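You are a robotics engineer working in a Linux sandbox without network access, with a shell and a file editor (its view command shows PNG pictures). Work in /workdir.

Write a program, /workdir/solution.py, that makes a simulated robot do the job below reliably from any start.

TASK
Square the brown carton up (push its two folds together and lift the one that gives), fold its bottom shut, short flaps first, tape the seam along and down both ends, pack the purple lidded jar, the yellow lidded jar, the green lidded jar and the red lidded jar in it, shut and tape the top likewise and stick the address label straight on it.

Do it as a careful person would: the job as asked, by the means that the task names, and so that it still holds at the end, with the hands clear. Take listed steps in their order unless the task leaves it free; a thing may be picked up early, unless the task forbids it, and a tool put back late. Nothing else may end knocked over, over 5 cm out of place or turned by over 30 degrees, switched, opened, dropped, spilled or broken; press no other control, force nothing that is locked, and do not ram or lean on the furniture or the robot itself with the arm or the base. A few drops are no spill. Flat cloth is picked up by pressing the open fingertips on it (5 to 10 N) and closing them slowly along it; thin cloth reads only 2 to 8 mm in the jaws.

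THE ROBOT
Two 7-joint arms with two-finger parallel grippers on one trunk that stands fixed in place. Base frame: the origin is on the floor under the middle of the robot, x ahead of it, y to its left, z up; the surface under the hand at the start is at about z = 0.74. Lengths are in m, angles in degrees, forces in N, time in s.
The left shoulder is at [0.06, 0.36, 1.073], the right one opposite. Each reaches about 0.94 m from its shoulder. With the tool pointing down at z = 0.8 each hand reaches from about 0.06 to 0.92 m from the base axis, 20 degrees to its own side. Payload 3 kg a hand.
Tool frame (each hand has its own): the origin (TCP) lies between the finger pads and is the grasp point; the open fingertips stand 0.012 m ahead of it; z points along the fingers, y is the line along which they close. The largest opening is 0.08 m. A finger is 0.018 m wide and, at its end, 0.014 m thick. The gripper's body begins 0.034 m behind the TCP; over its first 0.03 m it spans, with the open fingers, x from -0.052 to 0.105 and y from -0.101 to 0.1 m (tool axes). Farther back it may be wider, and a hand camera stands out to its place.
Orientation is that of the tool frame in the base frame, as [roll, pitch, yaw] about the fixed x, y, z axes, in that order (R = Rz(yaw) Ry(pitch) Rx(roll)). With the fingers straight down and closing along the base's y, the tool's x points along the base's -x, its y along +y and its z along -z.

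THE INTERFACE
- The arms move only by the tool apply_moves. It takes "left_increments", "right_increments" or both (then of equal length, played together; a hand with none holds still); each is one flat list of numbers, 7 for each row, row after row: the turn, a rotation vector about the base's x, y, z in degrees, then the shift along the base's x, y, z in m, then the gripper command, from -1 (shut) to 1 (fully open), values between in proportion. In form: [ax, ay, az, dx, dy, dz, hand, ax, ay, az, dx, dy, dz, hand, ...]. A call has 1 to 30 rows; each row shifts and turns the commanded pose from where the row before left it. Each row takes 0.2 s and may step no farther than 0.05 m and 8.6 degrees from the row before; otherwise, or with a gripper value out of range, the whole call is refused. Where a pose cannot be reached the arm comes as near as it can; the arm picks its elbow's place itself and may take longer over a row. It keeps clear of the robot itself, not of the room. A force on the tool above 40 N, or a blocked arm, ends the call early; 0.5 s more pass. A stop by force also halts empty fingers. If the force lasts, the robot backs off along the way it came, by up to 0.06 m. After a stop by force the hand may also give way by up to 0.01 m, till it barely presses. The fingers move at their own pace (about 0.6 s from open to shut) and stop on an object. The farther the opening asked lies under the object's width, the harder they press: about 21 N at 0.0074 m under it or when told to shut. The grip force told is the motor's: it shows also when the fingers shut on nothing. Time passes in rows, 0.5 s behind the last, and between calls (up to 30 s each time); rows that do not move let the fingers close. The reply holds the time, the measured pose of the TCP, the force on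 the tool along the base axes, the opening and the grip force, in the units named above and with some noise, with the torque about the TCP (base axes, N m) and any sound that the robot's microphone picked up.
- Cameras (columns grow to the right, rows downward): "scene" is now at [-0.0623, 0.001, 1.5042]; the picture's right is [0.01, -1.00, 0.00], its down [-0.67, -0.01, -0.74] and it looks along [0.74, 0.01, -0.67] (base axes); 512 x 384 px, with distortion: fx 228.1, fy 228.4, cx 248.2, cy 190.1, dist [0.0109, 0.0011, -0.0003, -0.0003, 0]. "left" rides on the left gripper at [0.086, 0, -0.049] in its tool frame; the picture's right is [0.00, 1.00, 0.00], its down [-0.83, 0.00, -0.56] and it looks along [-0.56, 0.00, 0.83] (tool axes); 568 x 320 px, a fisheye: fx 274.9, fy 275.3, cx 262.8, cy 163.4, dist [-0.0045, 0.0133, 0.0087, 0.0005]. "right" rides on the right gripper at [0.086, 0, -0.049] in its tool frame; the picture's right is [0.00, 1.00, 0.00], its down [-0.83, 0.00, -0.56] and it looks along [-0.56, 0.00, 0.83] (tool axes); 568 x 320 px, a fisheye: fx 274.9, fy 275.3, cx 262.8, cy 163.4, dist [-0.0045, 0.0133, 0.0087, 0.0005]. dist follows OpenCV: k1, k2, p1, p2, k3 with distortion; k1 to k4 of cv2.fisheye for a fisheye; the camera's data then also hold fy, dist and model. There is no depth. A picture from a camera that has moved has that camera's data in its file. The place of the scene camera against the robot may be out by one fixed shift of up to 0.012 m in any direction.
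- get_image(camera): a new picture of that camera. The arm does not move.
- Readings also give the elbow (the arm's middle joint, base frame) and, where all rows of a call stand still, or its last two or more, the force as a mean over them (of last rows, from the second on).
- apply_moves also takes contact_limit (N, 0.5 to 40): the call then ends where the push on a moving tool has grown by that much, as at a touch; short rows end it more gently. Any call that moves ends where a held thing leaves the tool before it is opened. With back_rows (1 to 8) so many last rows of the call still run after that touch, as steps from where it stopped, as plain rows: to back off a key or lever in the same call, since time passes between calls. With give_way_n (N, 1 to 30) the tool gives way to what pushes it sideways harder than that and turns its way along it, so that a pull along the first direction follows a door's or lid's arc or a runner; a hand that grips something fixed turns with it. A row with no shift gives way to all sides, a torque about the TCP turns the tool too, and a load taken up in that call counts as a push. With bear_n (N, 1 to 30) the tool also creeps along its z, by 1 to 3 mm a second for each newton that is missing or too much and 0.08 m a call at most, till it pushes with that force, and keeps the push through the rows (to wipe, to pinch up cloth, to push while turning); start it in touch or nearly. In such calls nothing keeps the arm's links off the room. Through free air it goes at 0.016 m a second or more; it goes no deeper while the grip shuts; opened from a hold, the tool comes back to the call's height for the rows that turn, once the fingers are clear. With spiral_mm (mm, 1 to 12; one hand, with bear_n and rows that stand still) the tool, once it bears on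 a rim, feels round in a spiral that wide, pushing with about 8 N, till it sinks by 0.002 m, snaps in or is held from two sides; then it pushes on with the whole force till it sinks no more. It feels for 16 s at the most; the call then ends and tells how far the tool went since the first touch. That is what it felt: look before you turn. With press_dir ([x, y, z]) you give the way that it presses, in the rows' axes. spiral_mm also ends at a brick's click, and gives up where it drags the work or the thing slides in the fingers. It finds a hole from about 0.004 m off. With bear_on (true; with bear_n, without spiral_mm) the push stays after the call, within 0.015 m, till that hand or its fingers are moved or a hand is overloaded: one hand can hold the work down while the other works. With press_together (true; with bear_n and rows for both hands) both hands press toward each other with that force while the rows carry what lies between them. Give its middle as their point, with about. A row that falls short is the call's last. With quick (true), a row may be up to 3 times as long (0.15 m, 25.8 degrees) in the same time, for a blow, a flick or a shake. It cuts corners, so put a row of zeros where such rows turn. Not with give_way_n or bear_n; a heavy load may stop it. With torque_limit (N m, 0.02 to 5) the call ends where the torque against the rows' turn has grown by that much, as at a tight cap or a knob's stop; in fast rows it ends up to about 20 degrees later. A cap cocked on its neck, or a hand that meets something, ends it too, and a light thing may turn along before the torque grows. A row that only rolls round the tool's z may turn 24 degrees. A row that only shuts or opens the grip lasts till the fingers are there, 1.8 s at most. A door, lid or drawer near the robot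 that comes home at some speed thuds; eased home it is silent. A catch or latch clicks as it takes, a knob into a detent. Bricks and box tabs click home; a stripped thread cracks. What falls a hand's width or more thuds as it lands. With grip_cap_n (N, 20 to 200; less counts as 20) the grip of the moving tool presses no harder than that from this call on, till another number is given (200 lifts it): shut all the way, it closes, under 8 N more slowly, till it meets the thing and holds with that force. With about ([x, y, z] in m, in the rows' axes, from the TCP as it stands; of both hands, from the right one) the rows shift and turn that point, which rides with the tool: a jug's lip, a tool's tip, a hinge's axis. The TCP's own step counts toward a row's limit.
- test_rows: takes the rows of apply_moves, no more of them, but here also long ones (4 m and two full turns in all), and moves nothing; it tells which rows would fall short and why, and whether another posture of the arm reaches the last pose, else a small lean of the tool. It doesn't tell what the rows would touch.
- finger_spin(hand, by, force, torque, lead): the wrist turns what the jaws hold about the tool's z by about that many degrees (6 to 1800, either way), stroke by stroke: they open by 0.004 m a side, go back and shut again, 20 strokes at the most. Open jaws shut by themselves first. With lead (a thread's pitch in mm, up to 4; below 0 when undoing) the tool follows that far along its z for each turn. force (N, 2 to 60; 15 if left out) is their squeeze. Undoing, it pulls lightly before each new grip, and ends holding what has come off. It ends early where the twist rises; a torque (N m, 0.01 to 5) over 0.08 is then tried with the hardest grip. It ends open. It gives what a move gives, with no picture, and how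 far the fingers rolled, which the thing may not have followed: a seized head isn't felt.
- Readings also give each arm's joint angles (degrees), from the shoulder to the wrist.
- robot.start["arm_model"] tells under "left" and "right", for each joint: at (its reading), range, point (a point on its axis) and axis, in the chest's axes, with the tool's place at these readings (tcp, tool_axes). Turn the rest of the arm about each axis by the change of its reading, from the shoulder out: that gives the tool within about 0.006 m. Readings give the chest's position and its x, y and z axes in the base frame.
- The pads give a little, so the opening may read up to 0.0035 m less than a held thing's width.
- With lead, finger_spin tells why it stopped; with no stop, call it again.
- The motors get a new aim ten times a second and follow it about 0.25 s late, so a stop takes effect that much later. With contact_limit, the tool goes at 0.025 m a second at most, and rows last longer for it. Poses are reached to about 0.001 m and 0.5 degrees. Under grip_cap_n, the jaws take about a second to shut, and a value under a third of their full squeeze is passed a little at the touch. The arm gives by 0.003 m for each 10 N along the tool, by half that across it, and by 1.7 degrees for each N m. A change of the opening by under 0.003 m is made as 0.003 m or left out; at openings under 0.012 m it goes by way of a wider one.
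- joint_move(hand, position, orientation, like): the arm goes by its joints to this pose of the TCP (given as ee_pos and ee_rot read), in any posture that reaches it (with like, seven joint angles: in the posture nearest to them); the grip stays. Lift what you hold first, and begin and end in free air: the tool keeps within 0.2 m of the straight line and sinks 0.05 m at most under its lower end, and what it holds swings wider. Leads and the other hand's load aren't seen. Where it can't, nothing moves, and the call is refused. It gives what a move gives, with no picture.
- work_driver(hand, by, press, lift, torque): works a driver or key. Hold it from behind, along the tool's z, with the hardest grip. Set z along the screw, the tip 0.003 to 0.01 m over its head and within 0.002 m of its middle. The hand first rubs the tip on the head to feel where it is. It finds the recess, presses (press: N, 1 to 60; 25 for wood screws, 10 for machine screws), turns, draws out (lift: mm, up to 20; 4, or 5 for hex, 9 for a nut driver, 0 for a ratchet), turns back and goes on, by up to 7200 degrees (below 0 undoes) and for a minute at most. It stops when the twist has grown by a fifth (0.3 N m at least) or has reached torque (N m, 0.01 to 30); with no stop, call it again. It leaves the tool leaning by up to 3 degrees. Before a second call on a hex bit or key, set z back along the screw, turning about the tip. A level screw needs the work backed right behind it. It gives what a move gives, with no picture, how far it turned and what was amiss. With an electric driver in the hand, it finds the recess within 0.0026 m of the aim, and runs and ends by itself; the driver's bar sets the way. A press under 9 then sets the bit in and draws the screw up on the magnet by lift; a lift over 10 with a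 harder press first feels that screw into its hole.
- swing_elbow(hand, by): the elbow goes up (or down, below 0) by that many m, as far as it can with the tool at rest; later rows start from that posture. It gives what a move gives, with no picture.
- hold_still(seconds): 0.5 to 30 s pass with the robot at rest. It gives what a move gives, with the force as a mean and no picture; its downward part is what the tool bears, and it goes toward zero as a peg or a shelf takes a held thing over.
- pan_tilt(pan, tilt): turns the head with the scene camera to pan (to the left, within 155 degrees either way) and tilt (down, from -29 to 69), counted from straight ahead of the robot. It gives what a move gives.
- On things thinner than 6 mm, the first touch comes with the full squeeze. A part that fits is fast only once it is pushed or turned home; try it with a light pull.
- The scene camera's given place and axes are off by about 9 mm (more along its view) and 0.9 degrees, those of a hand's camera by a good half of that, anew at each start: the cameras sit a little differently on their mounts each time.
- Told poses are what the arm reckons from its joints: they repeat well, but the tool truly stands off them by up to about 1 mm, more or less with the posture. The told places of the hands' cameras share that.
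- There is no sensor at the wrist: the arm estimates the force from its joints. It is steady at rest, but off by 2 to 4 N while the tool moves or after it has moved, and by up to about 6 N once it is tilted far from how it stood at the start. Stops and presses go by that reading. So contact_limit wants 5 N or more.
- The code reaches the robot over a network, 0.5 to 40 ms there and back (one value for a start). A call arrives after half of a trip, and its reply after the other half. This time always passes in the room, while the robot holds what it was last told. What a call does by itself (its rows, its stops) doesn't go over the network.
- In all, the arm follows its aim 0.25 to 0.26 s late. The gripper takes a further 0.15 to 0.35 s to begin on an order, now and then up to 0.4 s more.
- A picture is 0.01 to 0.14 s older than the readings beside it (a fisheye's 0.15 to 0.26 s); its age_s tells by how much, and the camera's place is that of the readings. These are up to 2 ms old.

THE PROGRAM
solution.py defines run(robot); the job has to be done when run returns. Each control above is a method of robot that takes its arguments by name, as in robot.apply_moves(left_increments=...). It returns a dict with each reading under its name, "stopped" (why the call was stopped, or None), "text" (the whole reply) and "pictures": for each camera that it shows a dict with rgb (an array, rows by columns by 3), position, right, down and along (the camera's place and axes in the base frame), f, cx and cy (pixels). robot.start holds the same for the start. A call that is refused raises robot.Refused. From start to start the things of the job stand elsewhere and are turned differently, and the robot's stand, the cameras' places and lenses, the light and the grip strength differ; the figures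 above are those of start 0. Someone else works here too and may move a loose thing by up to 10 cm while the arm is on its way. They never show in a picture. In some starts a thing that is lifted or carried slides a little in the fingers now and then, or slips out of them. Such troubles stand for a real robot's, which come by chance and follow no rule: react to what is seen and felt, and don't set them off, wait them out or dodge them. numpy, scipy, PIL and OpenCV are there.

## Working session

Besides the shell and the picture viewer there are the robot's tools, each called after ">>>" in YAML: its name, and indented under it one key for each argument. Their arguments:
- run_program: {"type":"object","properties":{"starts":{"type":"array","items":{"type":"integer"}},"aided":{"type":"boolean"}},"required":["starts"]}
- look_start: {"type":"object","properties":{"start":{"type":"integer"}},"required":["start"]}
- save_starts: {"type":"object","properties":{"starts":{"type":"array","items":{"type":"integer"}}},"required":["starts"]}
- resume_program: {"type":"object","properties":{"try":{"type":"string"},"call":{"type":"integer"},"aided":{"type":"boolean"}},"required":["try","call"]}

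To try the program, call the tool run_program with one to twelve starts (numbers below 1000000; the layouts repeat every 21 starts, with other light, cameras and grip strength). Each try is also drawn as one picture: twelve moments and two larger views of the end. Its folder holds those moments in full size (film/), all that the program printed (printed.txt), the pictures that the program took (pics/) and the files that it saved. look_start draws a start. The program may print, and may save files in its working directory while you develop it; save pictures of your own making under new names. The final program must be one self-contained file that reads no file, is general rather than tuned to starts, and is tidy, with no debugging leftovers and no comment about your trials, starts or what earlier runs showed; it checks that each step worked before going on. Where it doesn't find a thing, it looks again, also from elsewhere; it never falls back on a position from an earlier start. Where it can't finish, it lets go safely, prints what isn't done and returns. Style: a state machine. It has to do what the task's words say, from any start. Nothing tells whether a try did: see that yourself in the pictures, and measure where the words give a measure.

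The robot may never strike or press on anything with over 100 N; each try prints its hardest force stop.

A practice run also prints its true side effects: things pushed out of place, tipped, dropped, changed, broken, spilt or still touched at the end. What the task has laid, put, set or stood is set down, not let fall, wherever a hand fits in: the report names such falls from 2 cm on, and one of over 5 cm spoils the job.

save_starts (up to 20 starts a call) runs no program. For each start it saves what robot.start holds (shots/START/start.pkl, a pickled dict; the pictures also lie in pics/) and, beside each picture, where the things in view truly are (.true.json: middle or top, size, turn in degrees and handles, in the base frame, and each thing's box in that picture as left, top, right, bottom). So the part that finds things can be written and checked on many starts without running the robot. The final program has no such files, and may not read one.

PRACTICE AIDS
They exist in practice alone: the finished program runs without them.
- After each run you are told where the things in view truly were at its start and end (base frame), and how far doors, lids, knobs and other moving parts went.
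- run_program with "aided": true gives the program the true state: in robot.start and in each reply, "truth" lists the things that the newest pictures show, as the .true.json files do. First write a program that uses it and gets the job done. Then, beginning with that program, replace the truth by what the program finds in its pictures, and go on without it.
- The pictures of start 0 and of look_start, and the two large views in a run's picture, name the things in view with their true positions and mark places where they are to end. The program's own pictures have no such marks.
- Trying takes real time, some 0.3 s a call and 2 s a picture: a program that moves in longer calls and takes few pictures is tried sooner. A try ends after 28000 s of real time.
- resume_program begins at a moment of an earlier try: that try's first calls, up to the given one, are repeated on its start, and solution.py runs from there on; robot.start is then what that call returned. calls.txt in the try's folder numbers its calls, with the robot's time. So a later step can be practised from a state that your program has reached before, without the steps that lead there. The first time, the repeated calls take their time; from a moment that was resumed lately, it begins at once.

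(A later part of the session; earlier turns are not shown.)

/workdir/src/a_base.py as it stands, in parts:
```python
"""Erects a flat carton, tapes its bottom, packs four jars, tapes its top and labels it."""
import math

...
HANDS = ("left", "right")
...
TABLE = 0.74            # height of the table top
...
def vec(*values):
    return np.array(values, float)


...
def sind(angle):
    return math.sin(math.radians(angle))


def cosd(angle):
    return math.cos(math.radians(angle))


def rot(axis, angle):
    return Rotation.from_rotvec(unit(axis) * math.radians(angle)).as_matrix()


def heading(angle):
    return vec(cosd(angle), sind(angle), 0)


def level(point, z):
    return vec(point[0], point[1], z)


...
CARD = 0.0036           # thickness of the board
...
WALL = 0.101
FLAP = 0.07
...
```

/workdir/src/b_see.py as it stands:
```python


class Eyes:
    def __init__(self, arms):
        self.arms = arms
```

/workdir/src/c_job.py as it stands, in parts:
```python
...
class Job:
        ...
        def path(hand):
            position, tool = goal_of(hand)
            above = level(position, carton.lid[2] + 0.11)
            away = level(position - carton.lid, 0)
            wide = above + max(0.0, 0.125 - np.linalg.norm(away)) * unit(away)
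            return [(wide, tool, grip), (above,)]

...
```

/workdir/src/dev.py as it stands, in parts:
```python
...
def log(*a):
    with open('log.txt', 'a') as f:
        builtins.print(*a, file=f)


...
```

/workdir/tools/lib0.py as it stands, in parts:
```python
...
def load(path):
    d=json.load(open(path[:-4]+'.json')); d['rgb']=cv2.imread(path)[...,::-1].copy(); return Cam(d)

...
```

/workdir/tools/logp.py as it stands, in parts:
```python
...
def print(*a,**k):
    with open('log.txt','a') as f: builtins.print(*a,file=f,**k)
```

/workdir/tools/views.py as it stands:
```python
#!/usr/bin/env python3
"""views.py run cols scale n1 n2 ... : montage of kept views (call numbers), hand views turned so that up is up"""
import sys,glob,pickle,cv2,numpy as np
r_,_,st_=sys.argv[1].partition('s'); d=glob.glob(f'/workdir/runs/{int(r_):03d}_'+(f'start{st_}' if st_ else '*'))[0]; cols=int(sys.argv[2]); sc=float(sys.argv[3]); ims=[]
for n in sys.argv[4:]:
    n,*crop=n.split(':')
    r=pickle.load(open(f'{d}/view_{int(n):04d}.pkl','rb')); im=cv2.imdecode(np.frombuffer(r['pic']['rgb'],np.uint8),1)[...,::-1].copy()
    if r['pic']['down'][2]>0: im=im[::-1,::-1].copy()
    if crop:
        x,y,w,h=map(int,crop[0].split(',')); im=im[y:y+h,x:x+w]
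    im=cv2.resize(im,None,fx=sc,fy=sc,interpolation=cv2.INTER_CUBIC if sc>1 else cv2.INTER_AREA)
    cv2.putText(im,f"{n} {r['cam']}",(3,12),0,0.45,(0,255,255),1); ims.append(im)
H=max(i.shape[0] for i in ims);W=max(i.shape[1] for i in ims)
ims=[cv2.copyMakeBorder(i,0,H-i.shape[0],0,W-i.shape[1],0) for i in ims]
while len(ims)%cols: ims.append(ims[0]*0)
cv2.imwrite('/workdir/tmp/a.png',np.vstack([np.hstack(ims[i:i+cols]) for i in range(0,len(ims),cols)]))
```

View /workdir/tmp/a.png

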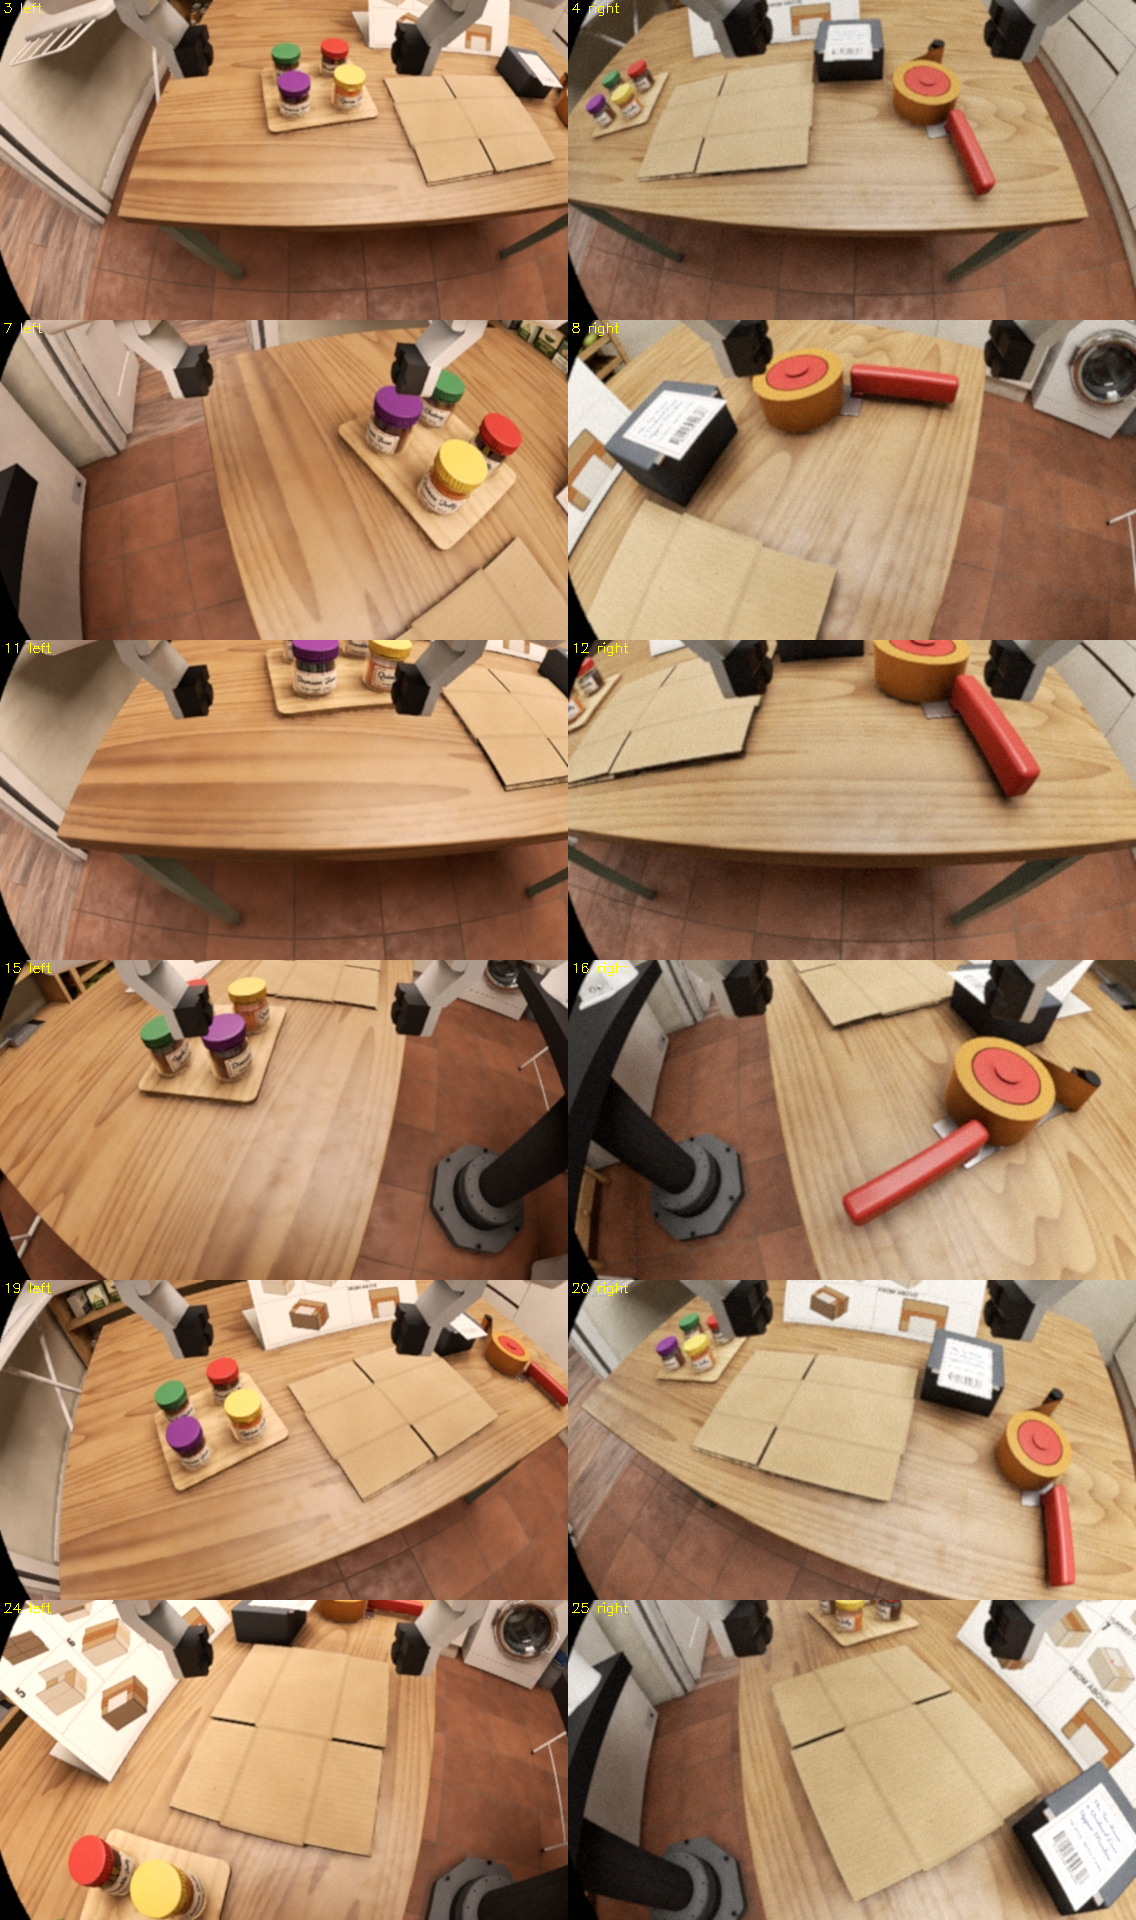

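```bash
cd /workdir; python3 tools/views.py 58s2 2 1 55 56 73 74 87 88 100 101 130 131 190 191; cp tmp/a.png tmp/b.png; python3 tools/views.py 58s2 2 1 194 195 220 221 248 249 344 345 356 355 399 400 2>&1 | tail -1; ls runs/058_start2/view* | sed 's/.*view_//; s/.pkl//' | tr '\n' ' '
```

```text
FileNotFoundError: [Errno 2] No such file or directory: '/workdir/runs/058_start2/view_0355.pkl'
0003 0004 0007 0008 0011 0012 0015 0016 0019 0020 0024 0025 0032 0033 0055 0056 0073 0074 0087 0088 0100 0101 0130 0131 0139 0140 0143 0147 0150 0180 0186 0190 0191 0194 0195 0199 0200 0220 0221 0234 0235 0248 0249 0252 0255 0263 0272 0273 0276 0279 0287 0296 0297 0300 0303 0311 0320 0321 0324 0327 0335 0344 0345 0356 0357 0369 0370 0399 0400 0408 0411 0415 0418 0447 0453 0457 0458 0461 0462 0466 0467 0470 0475 0505 0506 0508 
```

View /workdir/tmp/b.png

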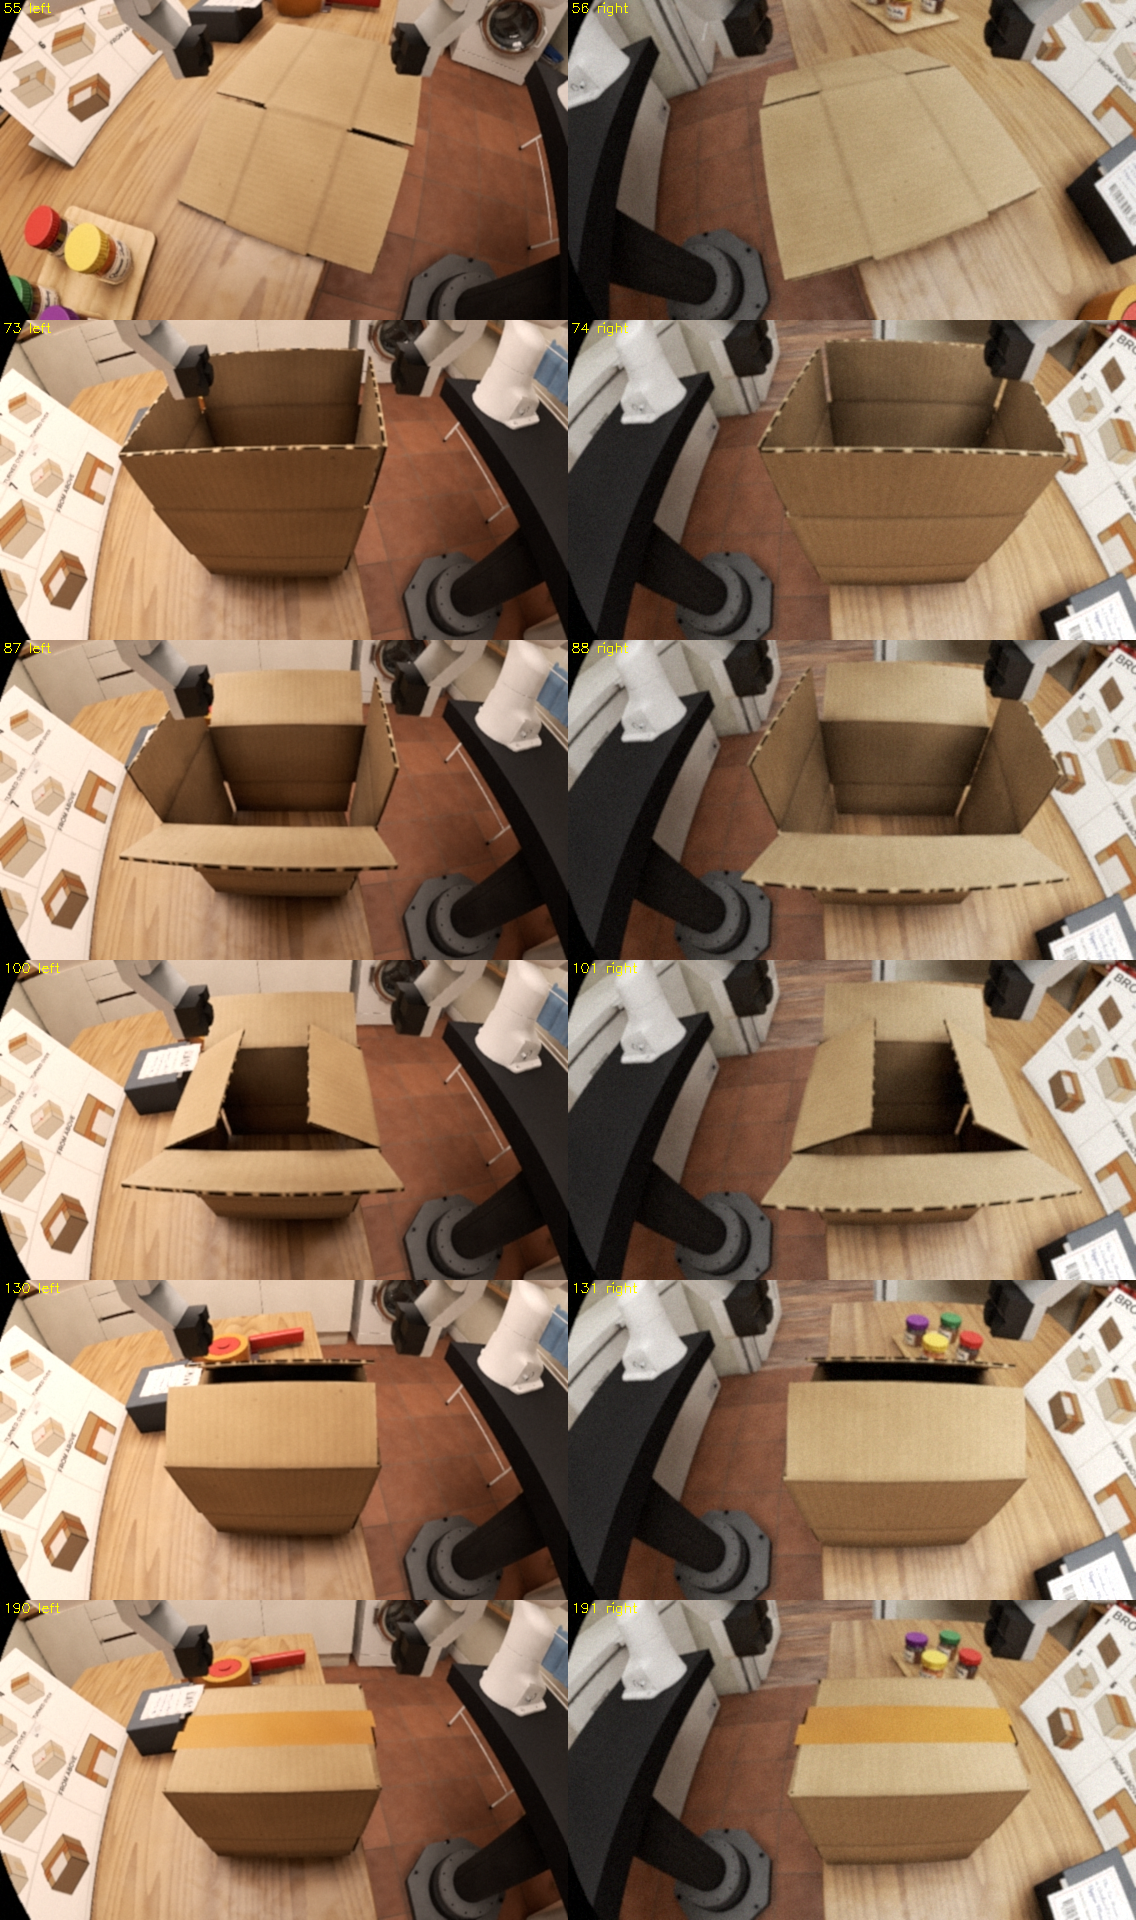

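```bash
cd /workdir; python3 tools/views.py 58s2 3 0.8 194 195 220 248 249 252 255 263 272 335 344 345 356 369 399 461 462 139 143 147 150 180 447 470 475 505 506
```

```text
(no output)
```

View /workdir/tmp/a.png

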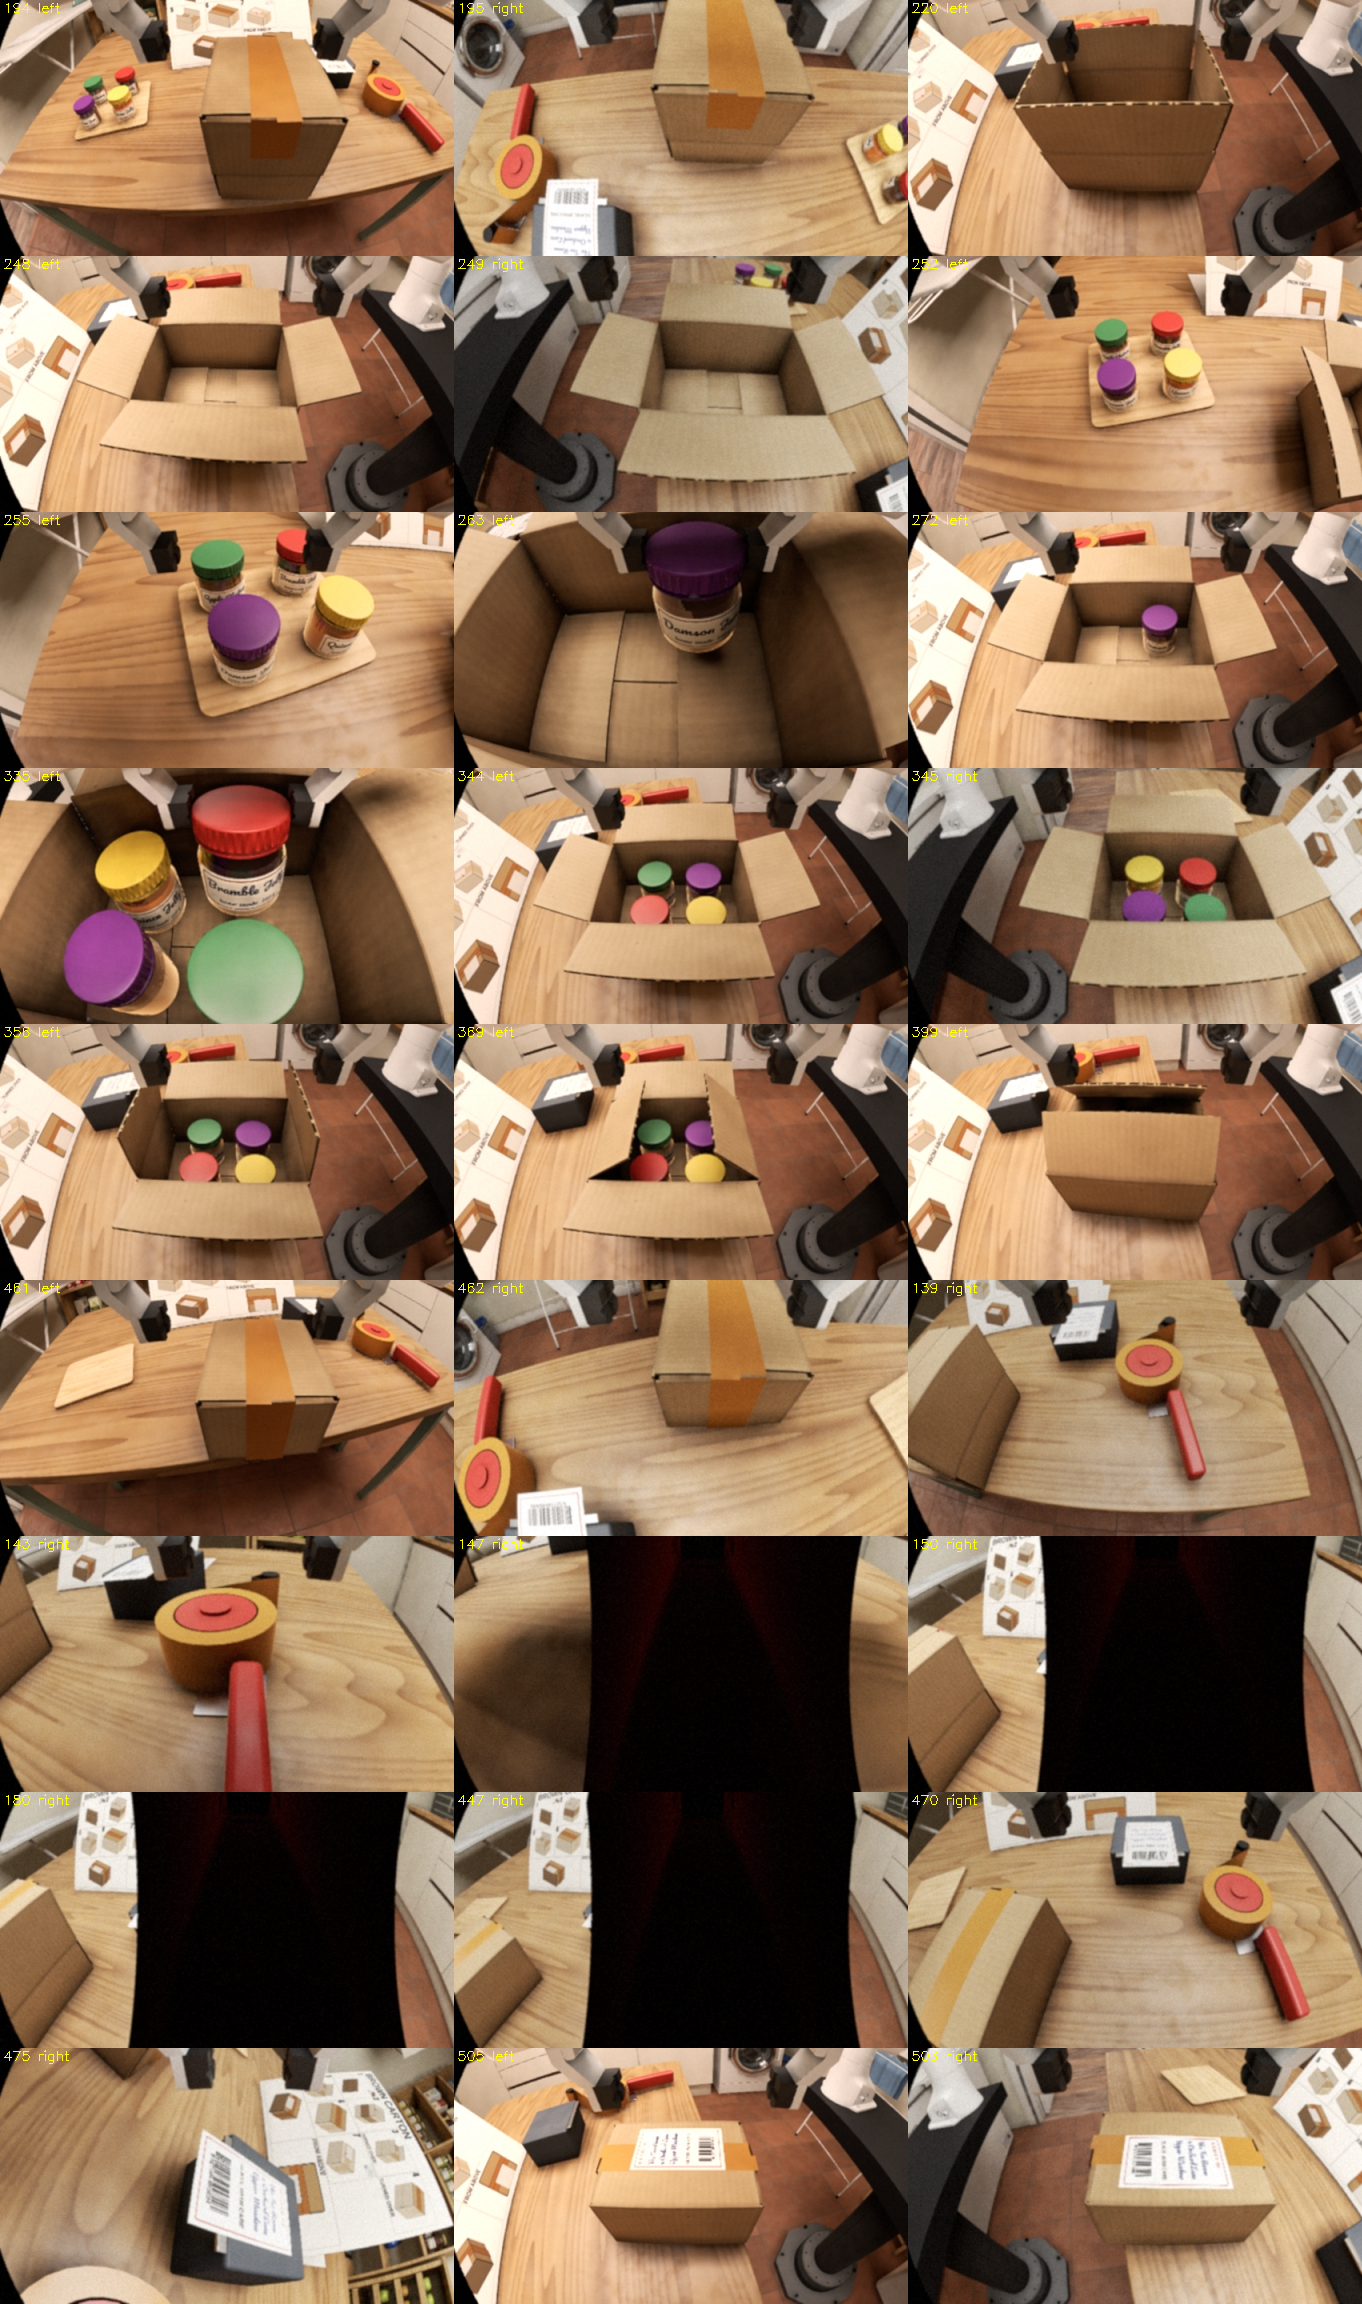

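```bash
cd /workdir; cat > tools/off.py <<'E'
"""offline harness: from off import *  (loads src/a_base + b_see)"""
import glob,pickle,cv2,numpy as np,time,sys,os
exec(open('/workdir/src/a_base.py').read()); exec(open('/workdir/src/b_see.py').read())
np.set_printoptions(precision=2,suppress=True,linewidth=170)
def rundir(r):
    r,_,s=str(r).partition('s'); return glob.glob(f'/workdir/runs/{int(r):03d}_'+(f'start{s}' if s else '*'))[0]
def rec(d,n):
    r=pickle.load(open(f'{d}/view_{n:04d}.pkl','rb'))
    r['pic']['rgb']=cv2.imdecode(np.frombuffer(r['pic']['rgb'],np.uint8),1); return r
def recs(d,a=0,b=9999):
    return [rec(d,n) for n in sorted(int(f[-8:-4]) for f in glob.glob(d+'/view_*.pkl')) if a<=n<=b]
def rich(v):
    if isinstance(v,tuple) and len(v)==3 and isinstance(v[0],str) and v[0]=='__obj__':
        o=object.__new__(globals()[v[1]]); o.__dict__.update(v[2]); return o
    return v
def cases(d,method='*'):
    for f in sorted(glob.glob(f'{d}/case_*_{method}.pkl')):
        c=pickle.load(open(f,'rb')); c['args']=[rich(a) for a in c['args']]; c['out']=rich(c['out']); yield c
def tile(ims,cols,out='/workdir/tmp/a.png',sc=1):
    ims=[cv2.resize(i,None,fx=sc,fy=sc,interpolation=cv2.INTER_AREA if sc<1 else cv2.INTER_CUBIC) if sc!=1 else i for i in ims]
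    ims=[np.dstack([i]*3) if i.ndim==2 else i for i in ims]
    H=max(i.shape[0] for i in ims);W=max(i.shape[1] for i in ims)
    ims=[cv2.copyMakeBorder(i,0,H-i.shape[0],0,W-i.shape[1],0) for i in ims]
    while len(ims)%cols: ims.append(ims[0]*0)
    cv2.imwrite(out,np.vstack([np.hstack(ims[i:i+cols]) for i in range(0,len(ims),cols)])[...,::-1])
def dots(view,P,col=(0,255,255),im=None,k=2,flip=True):
    im=cv2.resize(view.rgb,None,fx=k,fy=k,interpolation=cv2.INTER_CUBIC) if im is None else im
    for x,y in (view.px(P).reshape(-1,2)+0.5)*k-0.5:
        if 0<=x<im.shape[1]-1 and 0<=y<im.shape[0]-1: im[int(round(y)),int(round(x))]=col; im[int(round(y))+1 if y<im.shape[0]-2 else 0,int(round(x))]=col
    return im
def up(view,im): return im[::-1,::-1].copy() if view.axes[2,1]>0 else im
E
python3 - <<'E'
import sys; sys.path.insert(0,'/workdir/tools')
from off import *
d=rundir('58s2'); r=rec(d,3); print({k:v for k,v in r['pic'].items() if k!='rgb'}); print(r['truth'][:20])
E
```

```text
{'position': array([0.43, 0.27, 1.08]), 'right': array([ 0.,  1., -0.]), 'down': array([0.83, 0.  , 0.56]), 'along': array([ 0.56, -0.  , -0.83]), 'f': 274.9, 'cx': 262.8, 'cy': 163.4, 'fy': 275.3, 'dist': array([-0.  ,  0.01,  0.01,  0.  ]), 'model': 'fisheye', 'age_s': 0.192}
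[{'name': 'brown carton', 'centre': [0.735, 0.008, 0.742], 'size': [0.19, 0.101, 0.004], 'yaw': -83.0, 'tilt': 0, 'foot_top_z': [0.74, 0.743]}, {'name': 'purple lidded jar', 'centre': [0.752, 0.287, 0.782], 'size': [0.052, 0.052, 0.064], 'yaw': -87.0, 'tilt': 0, 'foot_top_z': [0.75, 0.814]}, {'name': 'brown carton inside', 'top': [0.691, 0.003, 0.813], 'size': [0.178, 0.128], 'yaw': -83.0}, {'name': 'yellow lidded jar', 'centre': [0.769, 0.199, 0.782], 'size': [0.052, 0.052, 0.064], 'yaw': -69.0, 'tilt': 0, 'foot_top_z': [0.75, 0.814]}, {'name': 'green lidded jar', 'centre': [0.836, 0.303, 0.782], 'size': [0.052, 0.052, 0.064], 'yaw': -74.0, 'tilt': 0, 'foot_top_z': [0.75, 0.814]}, {'name': 'red lidded jar', 'centre': [0.854, 0.215, 0.782], 'size': [0.052, 0.052, 0.064], 'yaw': -91.0, 'tilt': 0, 'foot_top_z': [0.75, 0.814]}, {'name': 'address label', 'centre': [0.851, -0.284, 0.815], 'size': [0.076, 0.114, 0.0], 'yaw': -87.0, 'tilt': 0, 'foot_top_z': [0.814, 0.816]}, {'name': 'red tape gun', 'centre': [0.737, -0.429, 0.769], 'size': [0.307, 0.125, 0.058], 'yaw': 11.0, 'tilt': 0, 'foot_top_z': [0.74, 0.798], 'handles': [[0.648, -0.464, 0.769]]}, {'name': 'brown carton back bottom flap', 'centre': [0.665, -0.141, 0.751], 'handles': [[0.642, -0.174, 0.751]], 'moves': 'turns', 'axis': [0.12, -0.99, 0.0], 'pivot': [0.701, -0.137, 0.751], 'now': 0.0, 'shut_open': [90.0, 0.0]}, {'name': 'brown carton left bottom flap', 'centre': [0.65, 0.024, 0.748], 'handles': [[0.626, -0.002, 0.749]], 'moves': 'turns', 'axis': [0.12, -0.99, 0.03], 'pivot': [0.686, 0.028, 0.748], 'now': 0.0, 'shut_open': [90.0, 0.0]}, {'name': 'parcel board', 'centre': [0.803, 0.251, 0.745], 'size': [0.19, 0.17, 0.01], 'yaw': -79.0, 'tilt': 0, 'foot_top_z': [0.74, 0.75]}, {'name': 'brown carton back wall', 'centre':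 [0.751, -0.131, 0.751], 'moves': 'turns', 'axis': [-0.99, -0.12, 0.0], 'pivot': [0.762, -0.225, 0.749], 'now': 178.0, 'shut_open': [90.0, 0.0]}, {'name': 'brown carton front bottom flap', 'centre': [0.649, -0.002, 0.742], 'handles': [[0.619, 0.026, 0.742]], 'moves': 'turns', 'axis': [-0.12, 0.99, 0.0], 'pivot': [0.685, 0.002, 0.742], 'now': 0.0, 'shut_open': [90.0, 0.0]}, {'name': 'brown carton left wall', 'centre': [0.732, 0.033, 0.748], 'moves': 'turns', 'axis': [-0.99, -0.12, 0.0], 'pivot': [0.74, -0.036, 0.749], 'now': 2.0, 'shut_open': [90.0, 0.0]}, {'name': 'label feeder', 'centre': [0.877, -0.283, 0.777], 'size': [0.12, 0.118, 0.075], 'yaw': -87.0, 'tilt': 0, 'foot_top_z': [0.74, 0.815]}]
```

```bash
cd /workdir; cat > src/b_see.py <<'E'


# ---------------------------------------------------------------- pictures


class View:
    """A hand camera's picture; `mount` is the shift and the turn by which the camera sits off its told place."""

    def __init__(self, picture, mount):
        self.rgb = np.ascontiguousarray(picture["rgb"])
        self.lens = np.array([[picture["f"], 0, picture["cx"]], [0, picture["fy"], picture["cy"]], [0, 0, 1]])
        self.bend = vec(*picture["dist"])
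        axes = np.column_stack([picture[axis] for axis in ("right", "down", "along")])
        self.told = vec(*picture["position"]), Rotation.from_matrix(axes).as_matrix()
        self.remount(mount)

    def remount(self, mount):
        position, axes = self.told
        self.eye = position + axes @ mount[:3]
        self.axes = axes @ Rotation.from_rotvec(mount[3:]).as_matrix()

    def px(self, points):
        seen = (points - self.eye) @ self.axes
        aside = np.hypot(seen[..., 0], seen[..., 1]) + 1e-9
        angle = np.arctan2(aside, seen[..., 2])
        scale = angle * np.polyval([*self.bend[::-1], 1], np.minimum(angle, 1.4) ** 2) / aside
        return seen[..., :2] * scale[..., None] * np.diag(self.lens)[:2] + self.lens[:2, 2]

    def on(self, pixels, z):
        """Where the rays through these pixels meet the level z."""
        plain = cv2.fisheye.undistortPoints(np.reshape(pixels, (-1, 1, 2)).astype(float), self.lens, self.bend)
        rays = np.column_stack([plain[:, 0], np.ones(len(plain))]) @ self.axes.T
        return self.eye + rays * (z - self.eye[2]) / rays[:, 2:]

    def sample(self, image, points, outside=0.0):
        return pick(image, self.px(points), outside)


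def pick(image, pixels, outside=0.0):
    table = np.reshape(pixels, (-1, pixels.shape[-2], 2)).astype(np.float32)
    values = cv2.remap(image, table, None, cv2.INTER_LINEAR, borderValue=(outside,) * 4)
    return values.reshape(pixels.shape[:-1] + image.shape[2:])


def blurred(image, width):
    return cv2.GaussianBlur(image, (0, 0), width)


def grid(corner, far_corner, pitch, z):
    x, y = (np.arange(a, b, pitch) for a, b in zip(corner, far_corner))
    return np.stack(np.broadcast_arrays(x[:, None], y[None, :], z), axis=-1)


def grain_matches(views, spots, reach):
    """Pairs of pixels that show the same spot of the table's grain, with how sharply each pair is fixed."""
    half, plans, matches = 14, [], []
    for view in views:
        grey = np.log(view.rgb.astype(np.float32).sum(axis=2) + 10)
        plan = view.sample(grey, spots, np.nan)
        plan[np.linalg.norm(spots - view.eye, axis=2) > 0.55] = np.nan
        plans.append(blurred(plan, 0.8) - cv2.blur(np.nan_to_num(plan), (11, 11)))
    wide, pitch = half + reach, spots[1, 0, 0] - spots[0, 0, 0]
    for a, b in itertools.combinations(range(len(views)), 2):
        for i, j in itertools.product(*(range(wide, size - wide, half) for size in spots.shape[:2])):
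            patch = plans[a][i - half:i + half, j - half:j + half]
            around = plans[b][i - wide:i + wide, j - wide:j + wide]
            if np.isnan(patch).any() or np.isnan(around).any():
                continue
            likeness = cv2.matchTemplate(around, patch, cv2.TM_CCOEFF_NORMED)
            m, n = np.unravel_index(likeness[1:-1, 1:-1].argmax(), (2 * reach - 1,) * 2)
            peak = likeness[m:m + 3, n:n + 3].astype(float)
            slope = vec(peak[2, 1] - peak[0, 1], peak[1, 2] - peak[1, 0]) / 2
            mixed = (peak[2, 0] + peak[0, 2] - peak[0, 0] - peak[2, 2]) / 4
            curve = np.array([[2 * peak[1, 1] - peak[0, 1] - peak[2, 1], mixed],
                              [mixed, 2 * peak[1, 1] - peak[1, 0] - peak[1, 2]]])
            sharpness, ways = np.linalg.eigh(curve)
            if peak[1, 1] < 0.6 or peak[1, 1] < peak.max() or sharpness[0] <= 0:
                continue
            shift = vec(m, n) + 1 - reach + np.linalg.solve(curve + 0.005 * np.eye(2), slope)
            weight = (ways * np.sqrt(np.maximum(sharpness - 0.02, 0))).T
            matches.append((a, b, views[a].px(spots[i, j]), views[b].px(spots[i, j] + pitch * vec(*shift, 0)), weight))
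    return [np.array(column) for column in zip(*matches)]


def find_mount(views, spots):
    """The camera's mount that makes its pictures of the table agree."""
    mount = np.zeros(6)
    for reach, tolerances in ((12, (0.002, 0.0008, 0.0003)), (4, (0.0002,))):
        first, second, here, there, weights = grain_matches(views, spots, reach)

        def misfit(trial):
            apart = np.zeros((len(weights), 3))
            for k, view in enumerate(views):
                view.remount(trial)
                for which, pixels, sign in ((first == k, here, 1), (second == k, there, -1)):
                    if which.any():
                        apart[which] += sign * view.on(pixels[which], TABLE)
            return np.einsum("nij,nj->ni", weights, apart[:, :2]).ravel()

        for tolerance in tolerances:
            mount = least_squares(misfit, mount, loss="cauchy", f_scale=tolerance, x_scale=[1, 1, 1, 3, 3, 3]).x
        errors = np.abs(misfit(mount)).reshape(-1, 2).max(axis=1)
    return mount, errors


class Eyes:
    def __init__(self, arms):
        self.arms = arms
E
sed -i 's/^import math$/import itertools\nimport math/' src/a_base.py
cat > tmp/v1.py <<'E'
import sys; sys.path.insert(0,'/workdir/tools')
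from off import *
M={}
for r in ('58s1','58s2','58s3'):
    d=rundir(r); R=recs(d,0,20)
    for h in HANDS:
        views=[View(x['pic'],np.zeros(6)) for x in R if x['cam']==h]
        spots=grid((0.55,-0.05 if h=='left' else -0.65),(0.95,0.55 if h=='left' else 0.05),0.0015,TABLE)
        t=time.time(); m,e=find_mount(views,spots); M[r,h]=m
        print(r,h,m[:3]*1000,np.degrees(m[3:]),len(e),(e<0.0003).sum(),np.median(e)*1000,round(time.time()-t,1))
        for k in range(5):
            m2,e=find_mount([View(x['pic'],np.zeros(6)) for i,x in enumerate([x for x in R if x['cam']==h]) if i!=k],spots)
            print('    ',(m2-m)[:3]*1000,np.degrees(m2-m)[3:],(e<0.0003).sum())
pickle.dump(M,open('/workdir/tmp/mounts.pkl','wb'))
E
python3 tmp/v1.py
```

```text
58s1 left [ 0.97 -2.14 -4.63] [ 0.03  0.08 -0.18] 1433 1118 0.09358042269500681 2.3
     [ 0.76 -0.27 -1.57] [ 0.01 -0.13  0.17] 653
     [-3.62 -1.79  0.85] [ 0.14  0.23 -0.01] 575
     [ 0.18 -0.94 -1.41] [-0.1  -0.02  0.14] 701
     [ 0.55 -1.   -0.07] [ 0.03  0.11 -0.24] 784
     [-1.03 -0.14  0.19] [-0.04  0.18 -0.29] 611
58s1 right [-0.62 -2.49 -0.65] [-0.14 -0.07  0.38] 1448 935 0.17533728737644969 2.4
     [-0.64 -0.15 -1.34] [ 0.02  0.11 -0.15] 548
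     [1.05 0.52 1.58] [ 0.07 -0.16  0.12] 520
     [-0.19 -0.26 -1.15] [-0.03  0.03 -0.09] 546
     [-0.4  -0.79 -0.  ] [-0.01 -0.06  0.17] 638
     [-2.13  0.59  0.53] [ 0.1   0.38 -0.41] 580
58s2 left [ -1.45  -1.98 -12.32] [-0.03  0.25  0.44] 1451 1100 0.08789804850279652 1.9
     [ 1.33 -0.46 -3.2 ] [ 0.05 -0.23  0.34] 623
     [-2.77 -1.72  1.17] [ 0.11  0.11 -0.03] 615
     [ 0.09 -0.16  0.36] [-0.01 -0.02 -0.01] 675
     [ 0.74 -1.83 -0.61] [-0.    0.16 -0.29] 744
     [ 1.42 -0.19 -0.96] [-0.   -0.24  0.36] 602
58s2 right [ 1.96 -2.48  9.23] [-0.16  0.11 -0.5 ] 1254 827 0.1724083056654226 2.4
     [-0.91 -0.16 -1.74] [ 0.05  0.16 -0.21] 450
     [0.85 0.25 1.15] [ 0.06 -0.09  0.09] 518
     [ 0.27 -0.42  0.4 ] [-0.04 -0.05  0.  ] 481
     [-0.33 -1.15 -0.22] [-0.02 -0.12  0.21] 551
     [-1.01  0.2   0.23] [ 0.03  0.18 -0.15] 484
58s3 left [  1.71   2.45 -11.85] [ 0.37 -0.21  0.45] 1484 1065 0.08752218589250983 2.3
     [ 0.36 -0.07 -0.8 ] [ 0.01 -0.06  0.08] 600
     [-3.13 -1.88  1.2 ] [ 0.11  0.16 -0.02] 549
     [ 0.06 -0.16 -0.2 ] [-0.01 -0.01  0.03] 685
     [ 0.72 -1.43 -0.26] [ 0.02  0.12 -0.28] 720
     [ 1.7  -0.21 -1.05] [-0.   -0.29  0.41] 590
58s3 right [ 2.6   2.36 -3.37] [-0.23 -0.02 -0.47] 1247 775 0.1920843726586711 2.4
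     [-0.14  0.18 -0.02] [ 0.04  0.03 -0.03] 377
     [2.18 0.01 1.98] [ 0.09 -0.25  0.11] 403
     [ 0.05 -0.66  0.21] [-0.07 -0.01 -0.01] 450
     [-0.23 -0.61  0.31] [-0.   -0.08  0.18] 590
     [-1.6   0.6   0.64] [ 0.1   0.29 -0.27] 470
```

```bash
cd /workdir; python3 - <<'E'
s=open('src/b_see.py').read()
s=s.replace('''    def sample(self, image, points, outside=0.0):
        return pick(image, self.px(points), outside)
''','''    def sample(self, image, points, outside=0.0):
        return pick(image, self.px(points), outside)

    def shows(self, points):
        pixels = self.px(points)
        return ((pixels > 4) & (pixels < vec(*self.rgb.shape[1::-1]) - 5)).all(axis=-1)

    @functools.cached_property
    def ridges(self):
        """The picture's edges, thinned, as their clearness times the cosine and sine of twice their normal's angle."""
        lab = blurred(cv2.cvtColor(self.rgb.astype(np.float32) / 255, cv2.COLOR_RGB2Lab), 0.8)
        across, down = (cv2.Scharr(lab, -1, *order) / 32 for order in ((1, 0), (0, 1)))
        double = blurred(np.dstack([(across ** 2 - down ** 2).sum(axis=2), 2 * (across * down).sum(axis=2)]), 0.7)
        power, angle = cv2.cartToPolar(double[..., 0], double[..., 1])
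        normal = np.dstack([np.cos(angle / 2), np.sin(angle / 2)])
        pixels = np.dstack(np.meshgrid(*map(np.arange, power.shape[::-1])))
        crest = (power >= pick(power, pixels + normal)) & (power > pick(power, pixels - normal))
        return double * (crest / (power + max(1.5, 4 * np.median(power))))[..., None]

    @functools.lru_cache(8)
    def edges(self, width):
        spread = blurred(self.ridges, width) * (width * math.sqrt(2 * math.pi))
        return spread / np.maximum(1, np.linalg.norm(spread, axis=2, keepdims=True))

    def project(self, dashes):
        """The middles of short pieces of edge in the picture, and their normals."""
        ends = self.px(dashes)
        along = ends[..., 1, :] - ends[..., 0, :]
        along /= np.linalg.norm(along, axis=-1, keepdims=True) + 1e-9
        return ends.mean(axis=-2), along[..., ::-1] * (-1, 1)

    def support(self, pixels, normals, width):
        """How clearly the picture has edges with these normals at these pixels, from -1 to 1."""
        found, x, y = pick(self.edges(width), pixels), normals[..., 0], normals[..., 1]
        return found[..., 0] * (x * x - y * y) + found[..., 1] * 2 * x * y
''')
s=s.replace('''class Eyes:''','''# ---------------------------------------------------------------- shapes


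def dashed(corners, pitch=0.01):
    """Short pieces of edge along a line through the corners."""
    pieces = []
    for a, b in zip(corners, corners[1:]):
        count = max(1, round(float(np.linalg.norm(b - a)) / pitch + 0.01))
        shares = (np.arange(count)[:, None] + vec(0.4, 0.6)) / count
        pieces.append(a + shares[..., None] * (b - a))
    return np.concatenate(pieces)


def ring(middle, radius, count):
    angles = (np.arange(count)[:, None] + vec(0.4, 0.6)) * 2 * math.pi / count
    return middle + radius * np.stack([np.cos(angles), np.sin(angles), 0 * angles], axis=-1)


def oblong(half_x, half_y, z, pitch=0.01):
    return dashed([vec(i * half_x, j * half_y, z) for i, j in ((1, 1), (-1, 1), (-1, -1), (1, -1), (1, 1))], pitch)


class Shape:
    """A thing's edges; they depend on its x, y and yaw and on further values, each sure to within its `leeway`."""
    leeway = (0.02, 0.02, 10)

    def __init__(self, own=None):
        self.own = own

    def dashes(self, values):
        return self.own @ rot(Z, values[2]).T + level(values, 0)

    def visible(self, values, view):
        return view.shows(self.dashes(values)[:, 0])

    def score(self, values, views, width=1.2):
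        dashes = self.dashes(values)
        found = np.concatenate([view.support(*view.project(dashes), width)[self.visible(values, view)] for view in views])
        return found.sum() / max(len(found), len(dashes) / 4)

    def search(self, values, views, reach, swing, pitch=0.004, turn=2.0, width=4.0):
        """The best of a lattice of places and headings around `values`."""
        steps = np.arange(-round(reach / pitch), round(reach / pitch) + 1) * pitch
        shifts = vec(*[(x, y, 0) for x in steps for y in steps])
        masks = [np.flatnonzero(self.visible(values, view)) for view in views]
        thin = 1 + sum(map(len, masks)) // 300
        best, best_values = -np.inf, None
        for more in np.arange(-round(swing / turn), round(swing / turn) + 1) * turn:
            trial = np.array(values, float)
            trial[2] += more
            dashes = self.dashes(trial)
            total = sum(view.support(*view.project(dashes[mask[::thin]] + shifts[:, None, None]), width).sum(axis=1)
                        for view, mask in zip(views, masks) if len(mask))
            if np.max(total) > best:
                trial[:2] += shifts[np.argmax(total), :2]
                best, best_values = np.max(total), trial
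        return best_values

    def sweep(self, values, views, index, choices, width=2.5):
        """The best of these choices for one value."""
        def total(choice):
            trial = np.array(values, float)
            trial[index] = choice
            dashes = self.dashes(trial)
            moved = np.abs(dashes - self.dashes(trial + np.eye(len(trial))[index])).max(axis=(1, 2)) > 1e-4
            found = np.concatenate([view.support(*view.project(dashes), width)[moved & self.visible(trial, view)]
                                    for view in views])
            return found.sum() / math.sqrt(len(found) + 10), trial
        return max(map(total, choices), key=lambda pair: pair[0])[1]

    def settle(self, values, views, windows=(4, 3, 2.2, 1.6, 1.2, 1.0, 1.0)):
        """Draws the shape onto the nearest edges in the pictures."""
        start, leeway = np.array(values, float), vec(*self.leeway)
        values, offsets = start.copy(), np.arange(-10, 10.1, 0.5)
        for window in windows:
            masks = [self.visible(values, view) for view in views]
            nudged = np.array([self.dashes(values + 0.01 * step) for step in [0 * leeway, *np.diag(leeway)]])
            slopes, profiles = [], []
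            for view, mask in zip(views, masks):
                if mask.any():
                    pixels, normals = view.project(nudged[:, mask])
                    slopes.append(((pixels[1:] - pixels[0]) * normals[0]).sum(axis=2).T / 0.01)
                    across = pixels[0, :, None] + offsets[:, None] * normals[0, :, None]
                    profiles.append(np.maximum(0, view.support(across, normals[0, :, None], 0.8)) ** 2)
            if not slopes:
                break
            slopes, profiles, change = np.concatenate(slopes), np.concatenate(profiles), 0 * leeway
            for _ in range(4):
                near = profiles * np.exp(-0.5 * ((offsets - (slopes @ change)[:, None]) / window) ** 2)
                mass = near.sum(axis=1) + 1e-9
                weighed = slopes.T * mass / (mass + 1)
                change = np.linalg.solve(weighed @ slopes + 30 * np.eye(len(leeway)),
                                         weighed @ (near @ offsets / mass) + 30 * (start - values) / leeway)
            values += change * leeway
        return values


class Cardboard(Shape):
    """The carton's twelve plates."""
    LENGTH, WIDTH = 0.19, 0.14

    def tube(self, corner, upper, lower):
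        """Middles, axes and half sizes of the plates; x runs along the long walls and z along the tube."""
        side, plates = heading(corner), []
        walls = ((side * self.WIDTH / 2, Y), (-side * self.WIDTH / 2, -Y),
                 (-X * self.LENGTH / 2, heading(corner + 90)), (X * self.LENGTH / 2, heading(corner - 90)))
        for k, (middle, outward) in enumerate(walls):
            middle, along = middle + outward * CARD / 2, vec(-outward[1], outward[0], 0)
            length, inset = (self.LENGTH, 0.0) if k < 2 else (self.WIDTH, CARD)
            plates.append((middle, (along, Z, outward), (length / 2, WALL / 2, CARD / 2)))
            for end, angle in ((Z, upper[k]), (-Z, lower)):
                way, normal = cosd(angle) * end - sind(angle) * outward, cosd(angle) * outward + sind(angle) * end
                plates.append((middle + (WALL / 2 - inset) * end + FLAP / 2 * way, (along, way, normal),
                               (length / 2 - inset, FLAP / 2, CARD / 2)))
        return [np.array(part) for part in zip(*plates)]

    def dashes(self, values):
        middles, axes, halves = self.plates(values)
        if self.own is None:
            self.own = [np.concatenate([oblong(x, y, z, 0.014), oblong(x, y, -z, 0.014)]) for x, y, z in halves]
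        return np.concatenate([own @ turn + middle for own, turn, middle in zip(self.own, axes, middles)])

    def visible(self, values, view):
        points = self.dashes(values).mean(axis=1)
        middles, axes, halves = self.plates(values)
        eye = np.einsum("pij,pj->pi", axes, view.eye - middles)[:, None]
        rays = np.einsum("pij,nj->pni", axes, points - view.eye) + 1e-12
        faces = (np.array([halves, -halves])[:, :, None] * vec(0.99, 0.99, 0.9) - eye) / rays
        enters, leaves = faces.min(axis=0).max(axis=2), faces.max(axis=0).min(axis=2)
        return view.shows(points) & ~((enters < leaves) & (enters < 0.998)).any(axis=0)


class FlatShape(Cardboard):
    """Values: x, y, yaw and the angle by which the carton has opened."""
    leeway = (0.02, 0.02, 10, 10)

    def plates(self, values):
        middles, axes, halves = self.tube(values[3], (0, 0, 0, 0), 0)
        turn = np.array([-Y, Z, -X]) @ rot(Z, values[2]).T
        return (middles + heading(values[3]) * self.WIDTH / 2) @ turn + level(values, TABLE + CARD), axes @ turn, halves


class StandingShape(Cardboard):
    """Values: x, y, yaw, skew and the angles of the upper flaps."""
    leeway = (0.02, 0.02, 10, 5, 30, 30, 30, 30)

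    def __init__(self, upright):
        super().__init__()
        self.upright = upright

    def plates(self, values):
        middles, axes, halves = self.tube(90 + values[3], values[4:], 90 if self.upright else 0)
        turn = rot(Z, values[2]).T
        height = TABLE + WALL / 2 + (CARD / 2 if self.upright else FLAP)
        return middles @ turn + level(values, height), axes @ turn, halves


class Eyes:''')
open('src/b_see.py','w').write(s)
E
sed -i 's/^import itertools$/import functools\nimport itertools/' src/a_base.py
cat > tmp/v2.py <<'E'
import sys; sys.path.insert(0,'/workdir/tools')
from off import *
M=pickle.load(open('/workdir/tmp/mounts.pkl','rb'))
r='58s2'; d=rundir(r); ims=[]
for c in cases(d,'carton'):
    if c['first'] not in (72,99,247): continue
    views=[View(x['pic'],M[r,x['cam']]) for x in recs(d,c['first'],c['last']) if x['cam']!='scene']
    t=c['out']; S=StandingShape(t.upright); v=vec(*t.lid[:2],t.yaw,t.skew,*[t.flaps[k] for k in ('left','right','near','far')])
    t0=time.time(); w=S.settle(v,views); print(c['first'],(w-v)*vec(1000,1000,1,1,1,1,1,1),S.score(v,views),S.score(w,views),time.time()-t0)
    for x in views[:1]:
        ims.append(up(x,dots(x,S.dashes(w)[S.visible(w,x)],k=3))[:,250:1450])
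        if c['first']==72: ims.append(up(x,cv2.resize(np.uint8(255*np.linalg.norm(x.ridges,axis=2).clip(0,1)),None,fx=3,fy=3))[:,250:1450])
tile(ims,2,sc=0.8)
E
python3 tmp/v2.py
```

```text
72 [-0.99 -0.05 -0.16 -0.08  3.15  2.42 -0.15 -1.98] 0.33316488695679475 0.3805643796898286 0.2842559814453125
99 [ 1.25 -0.9  -0.08 -0.13 -0.02 -0.15 -0.98  1.48] 0.36802848746750155 0.40314838346288406 0.1598529815673828
247 [-0.71 -0.6  -0.01  0.16  0.12  0.39  2.25  2.03] 0.4870812538043231 0.5218477189577079 0.14839959144592285
```

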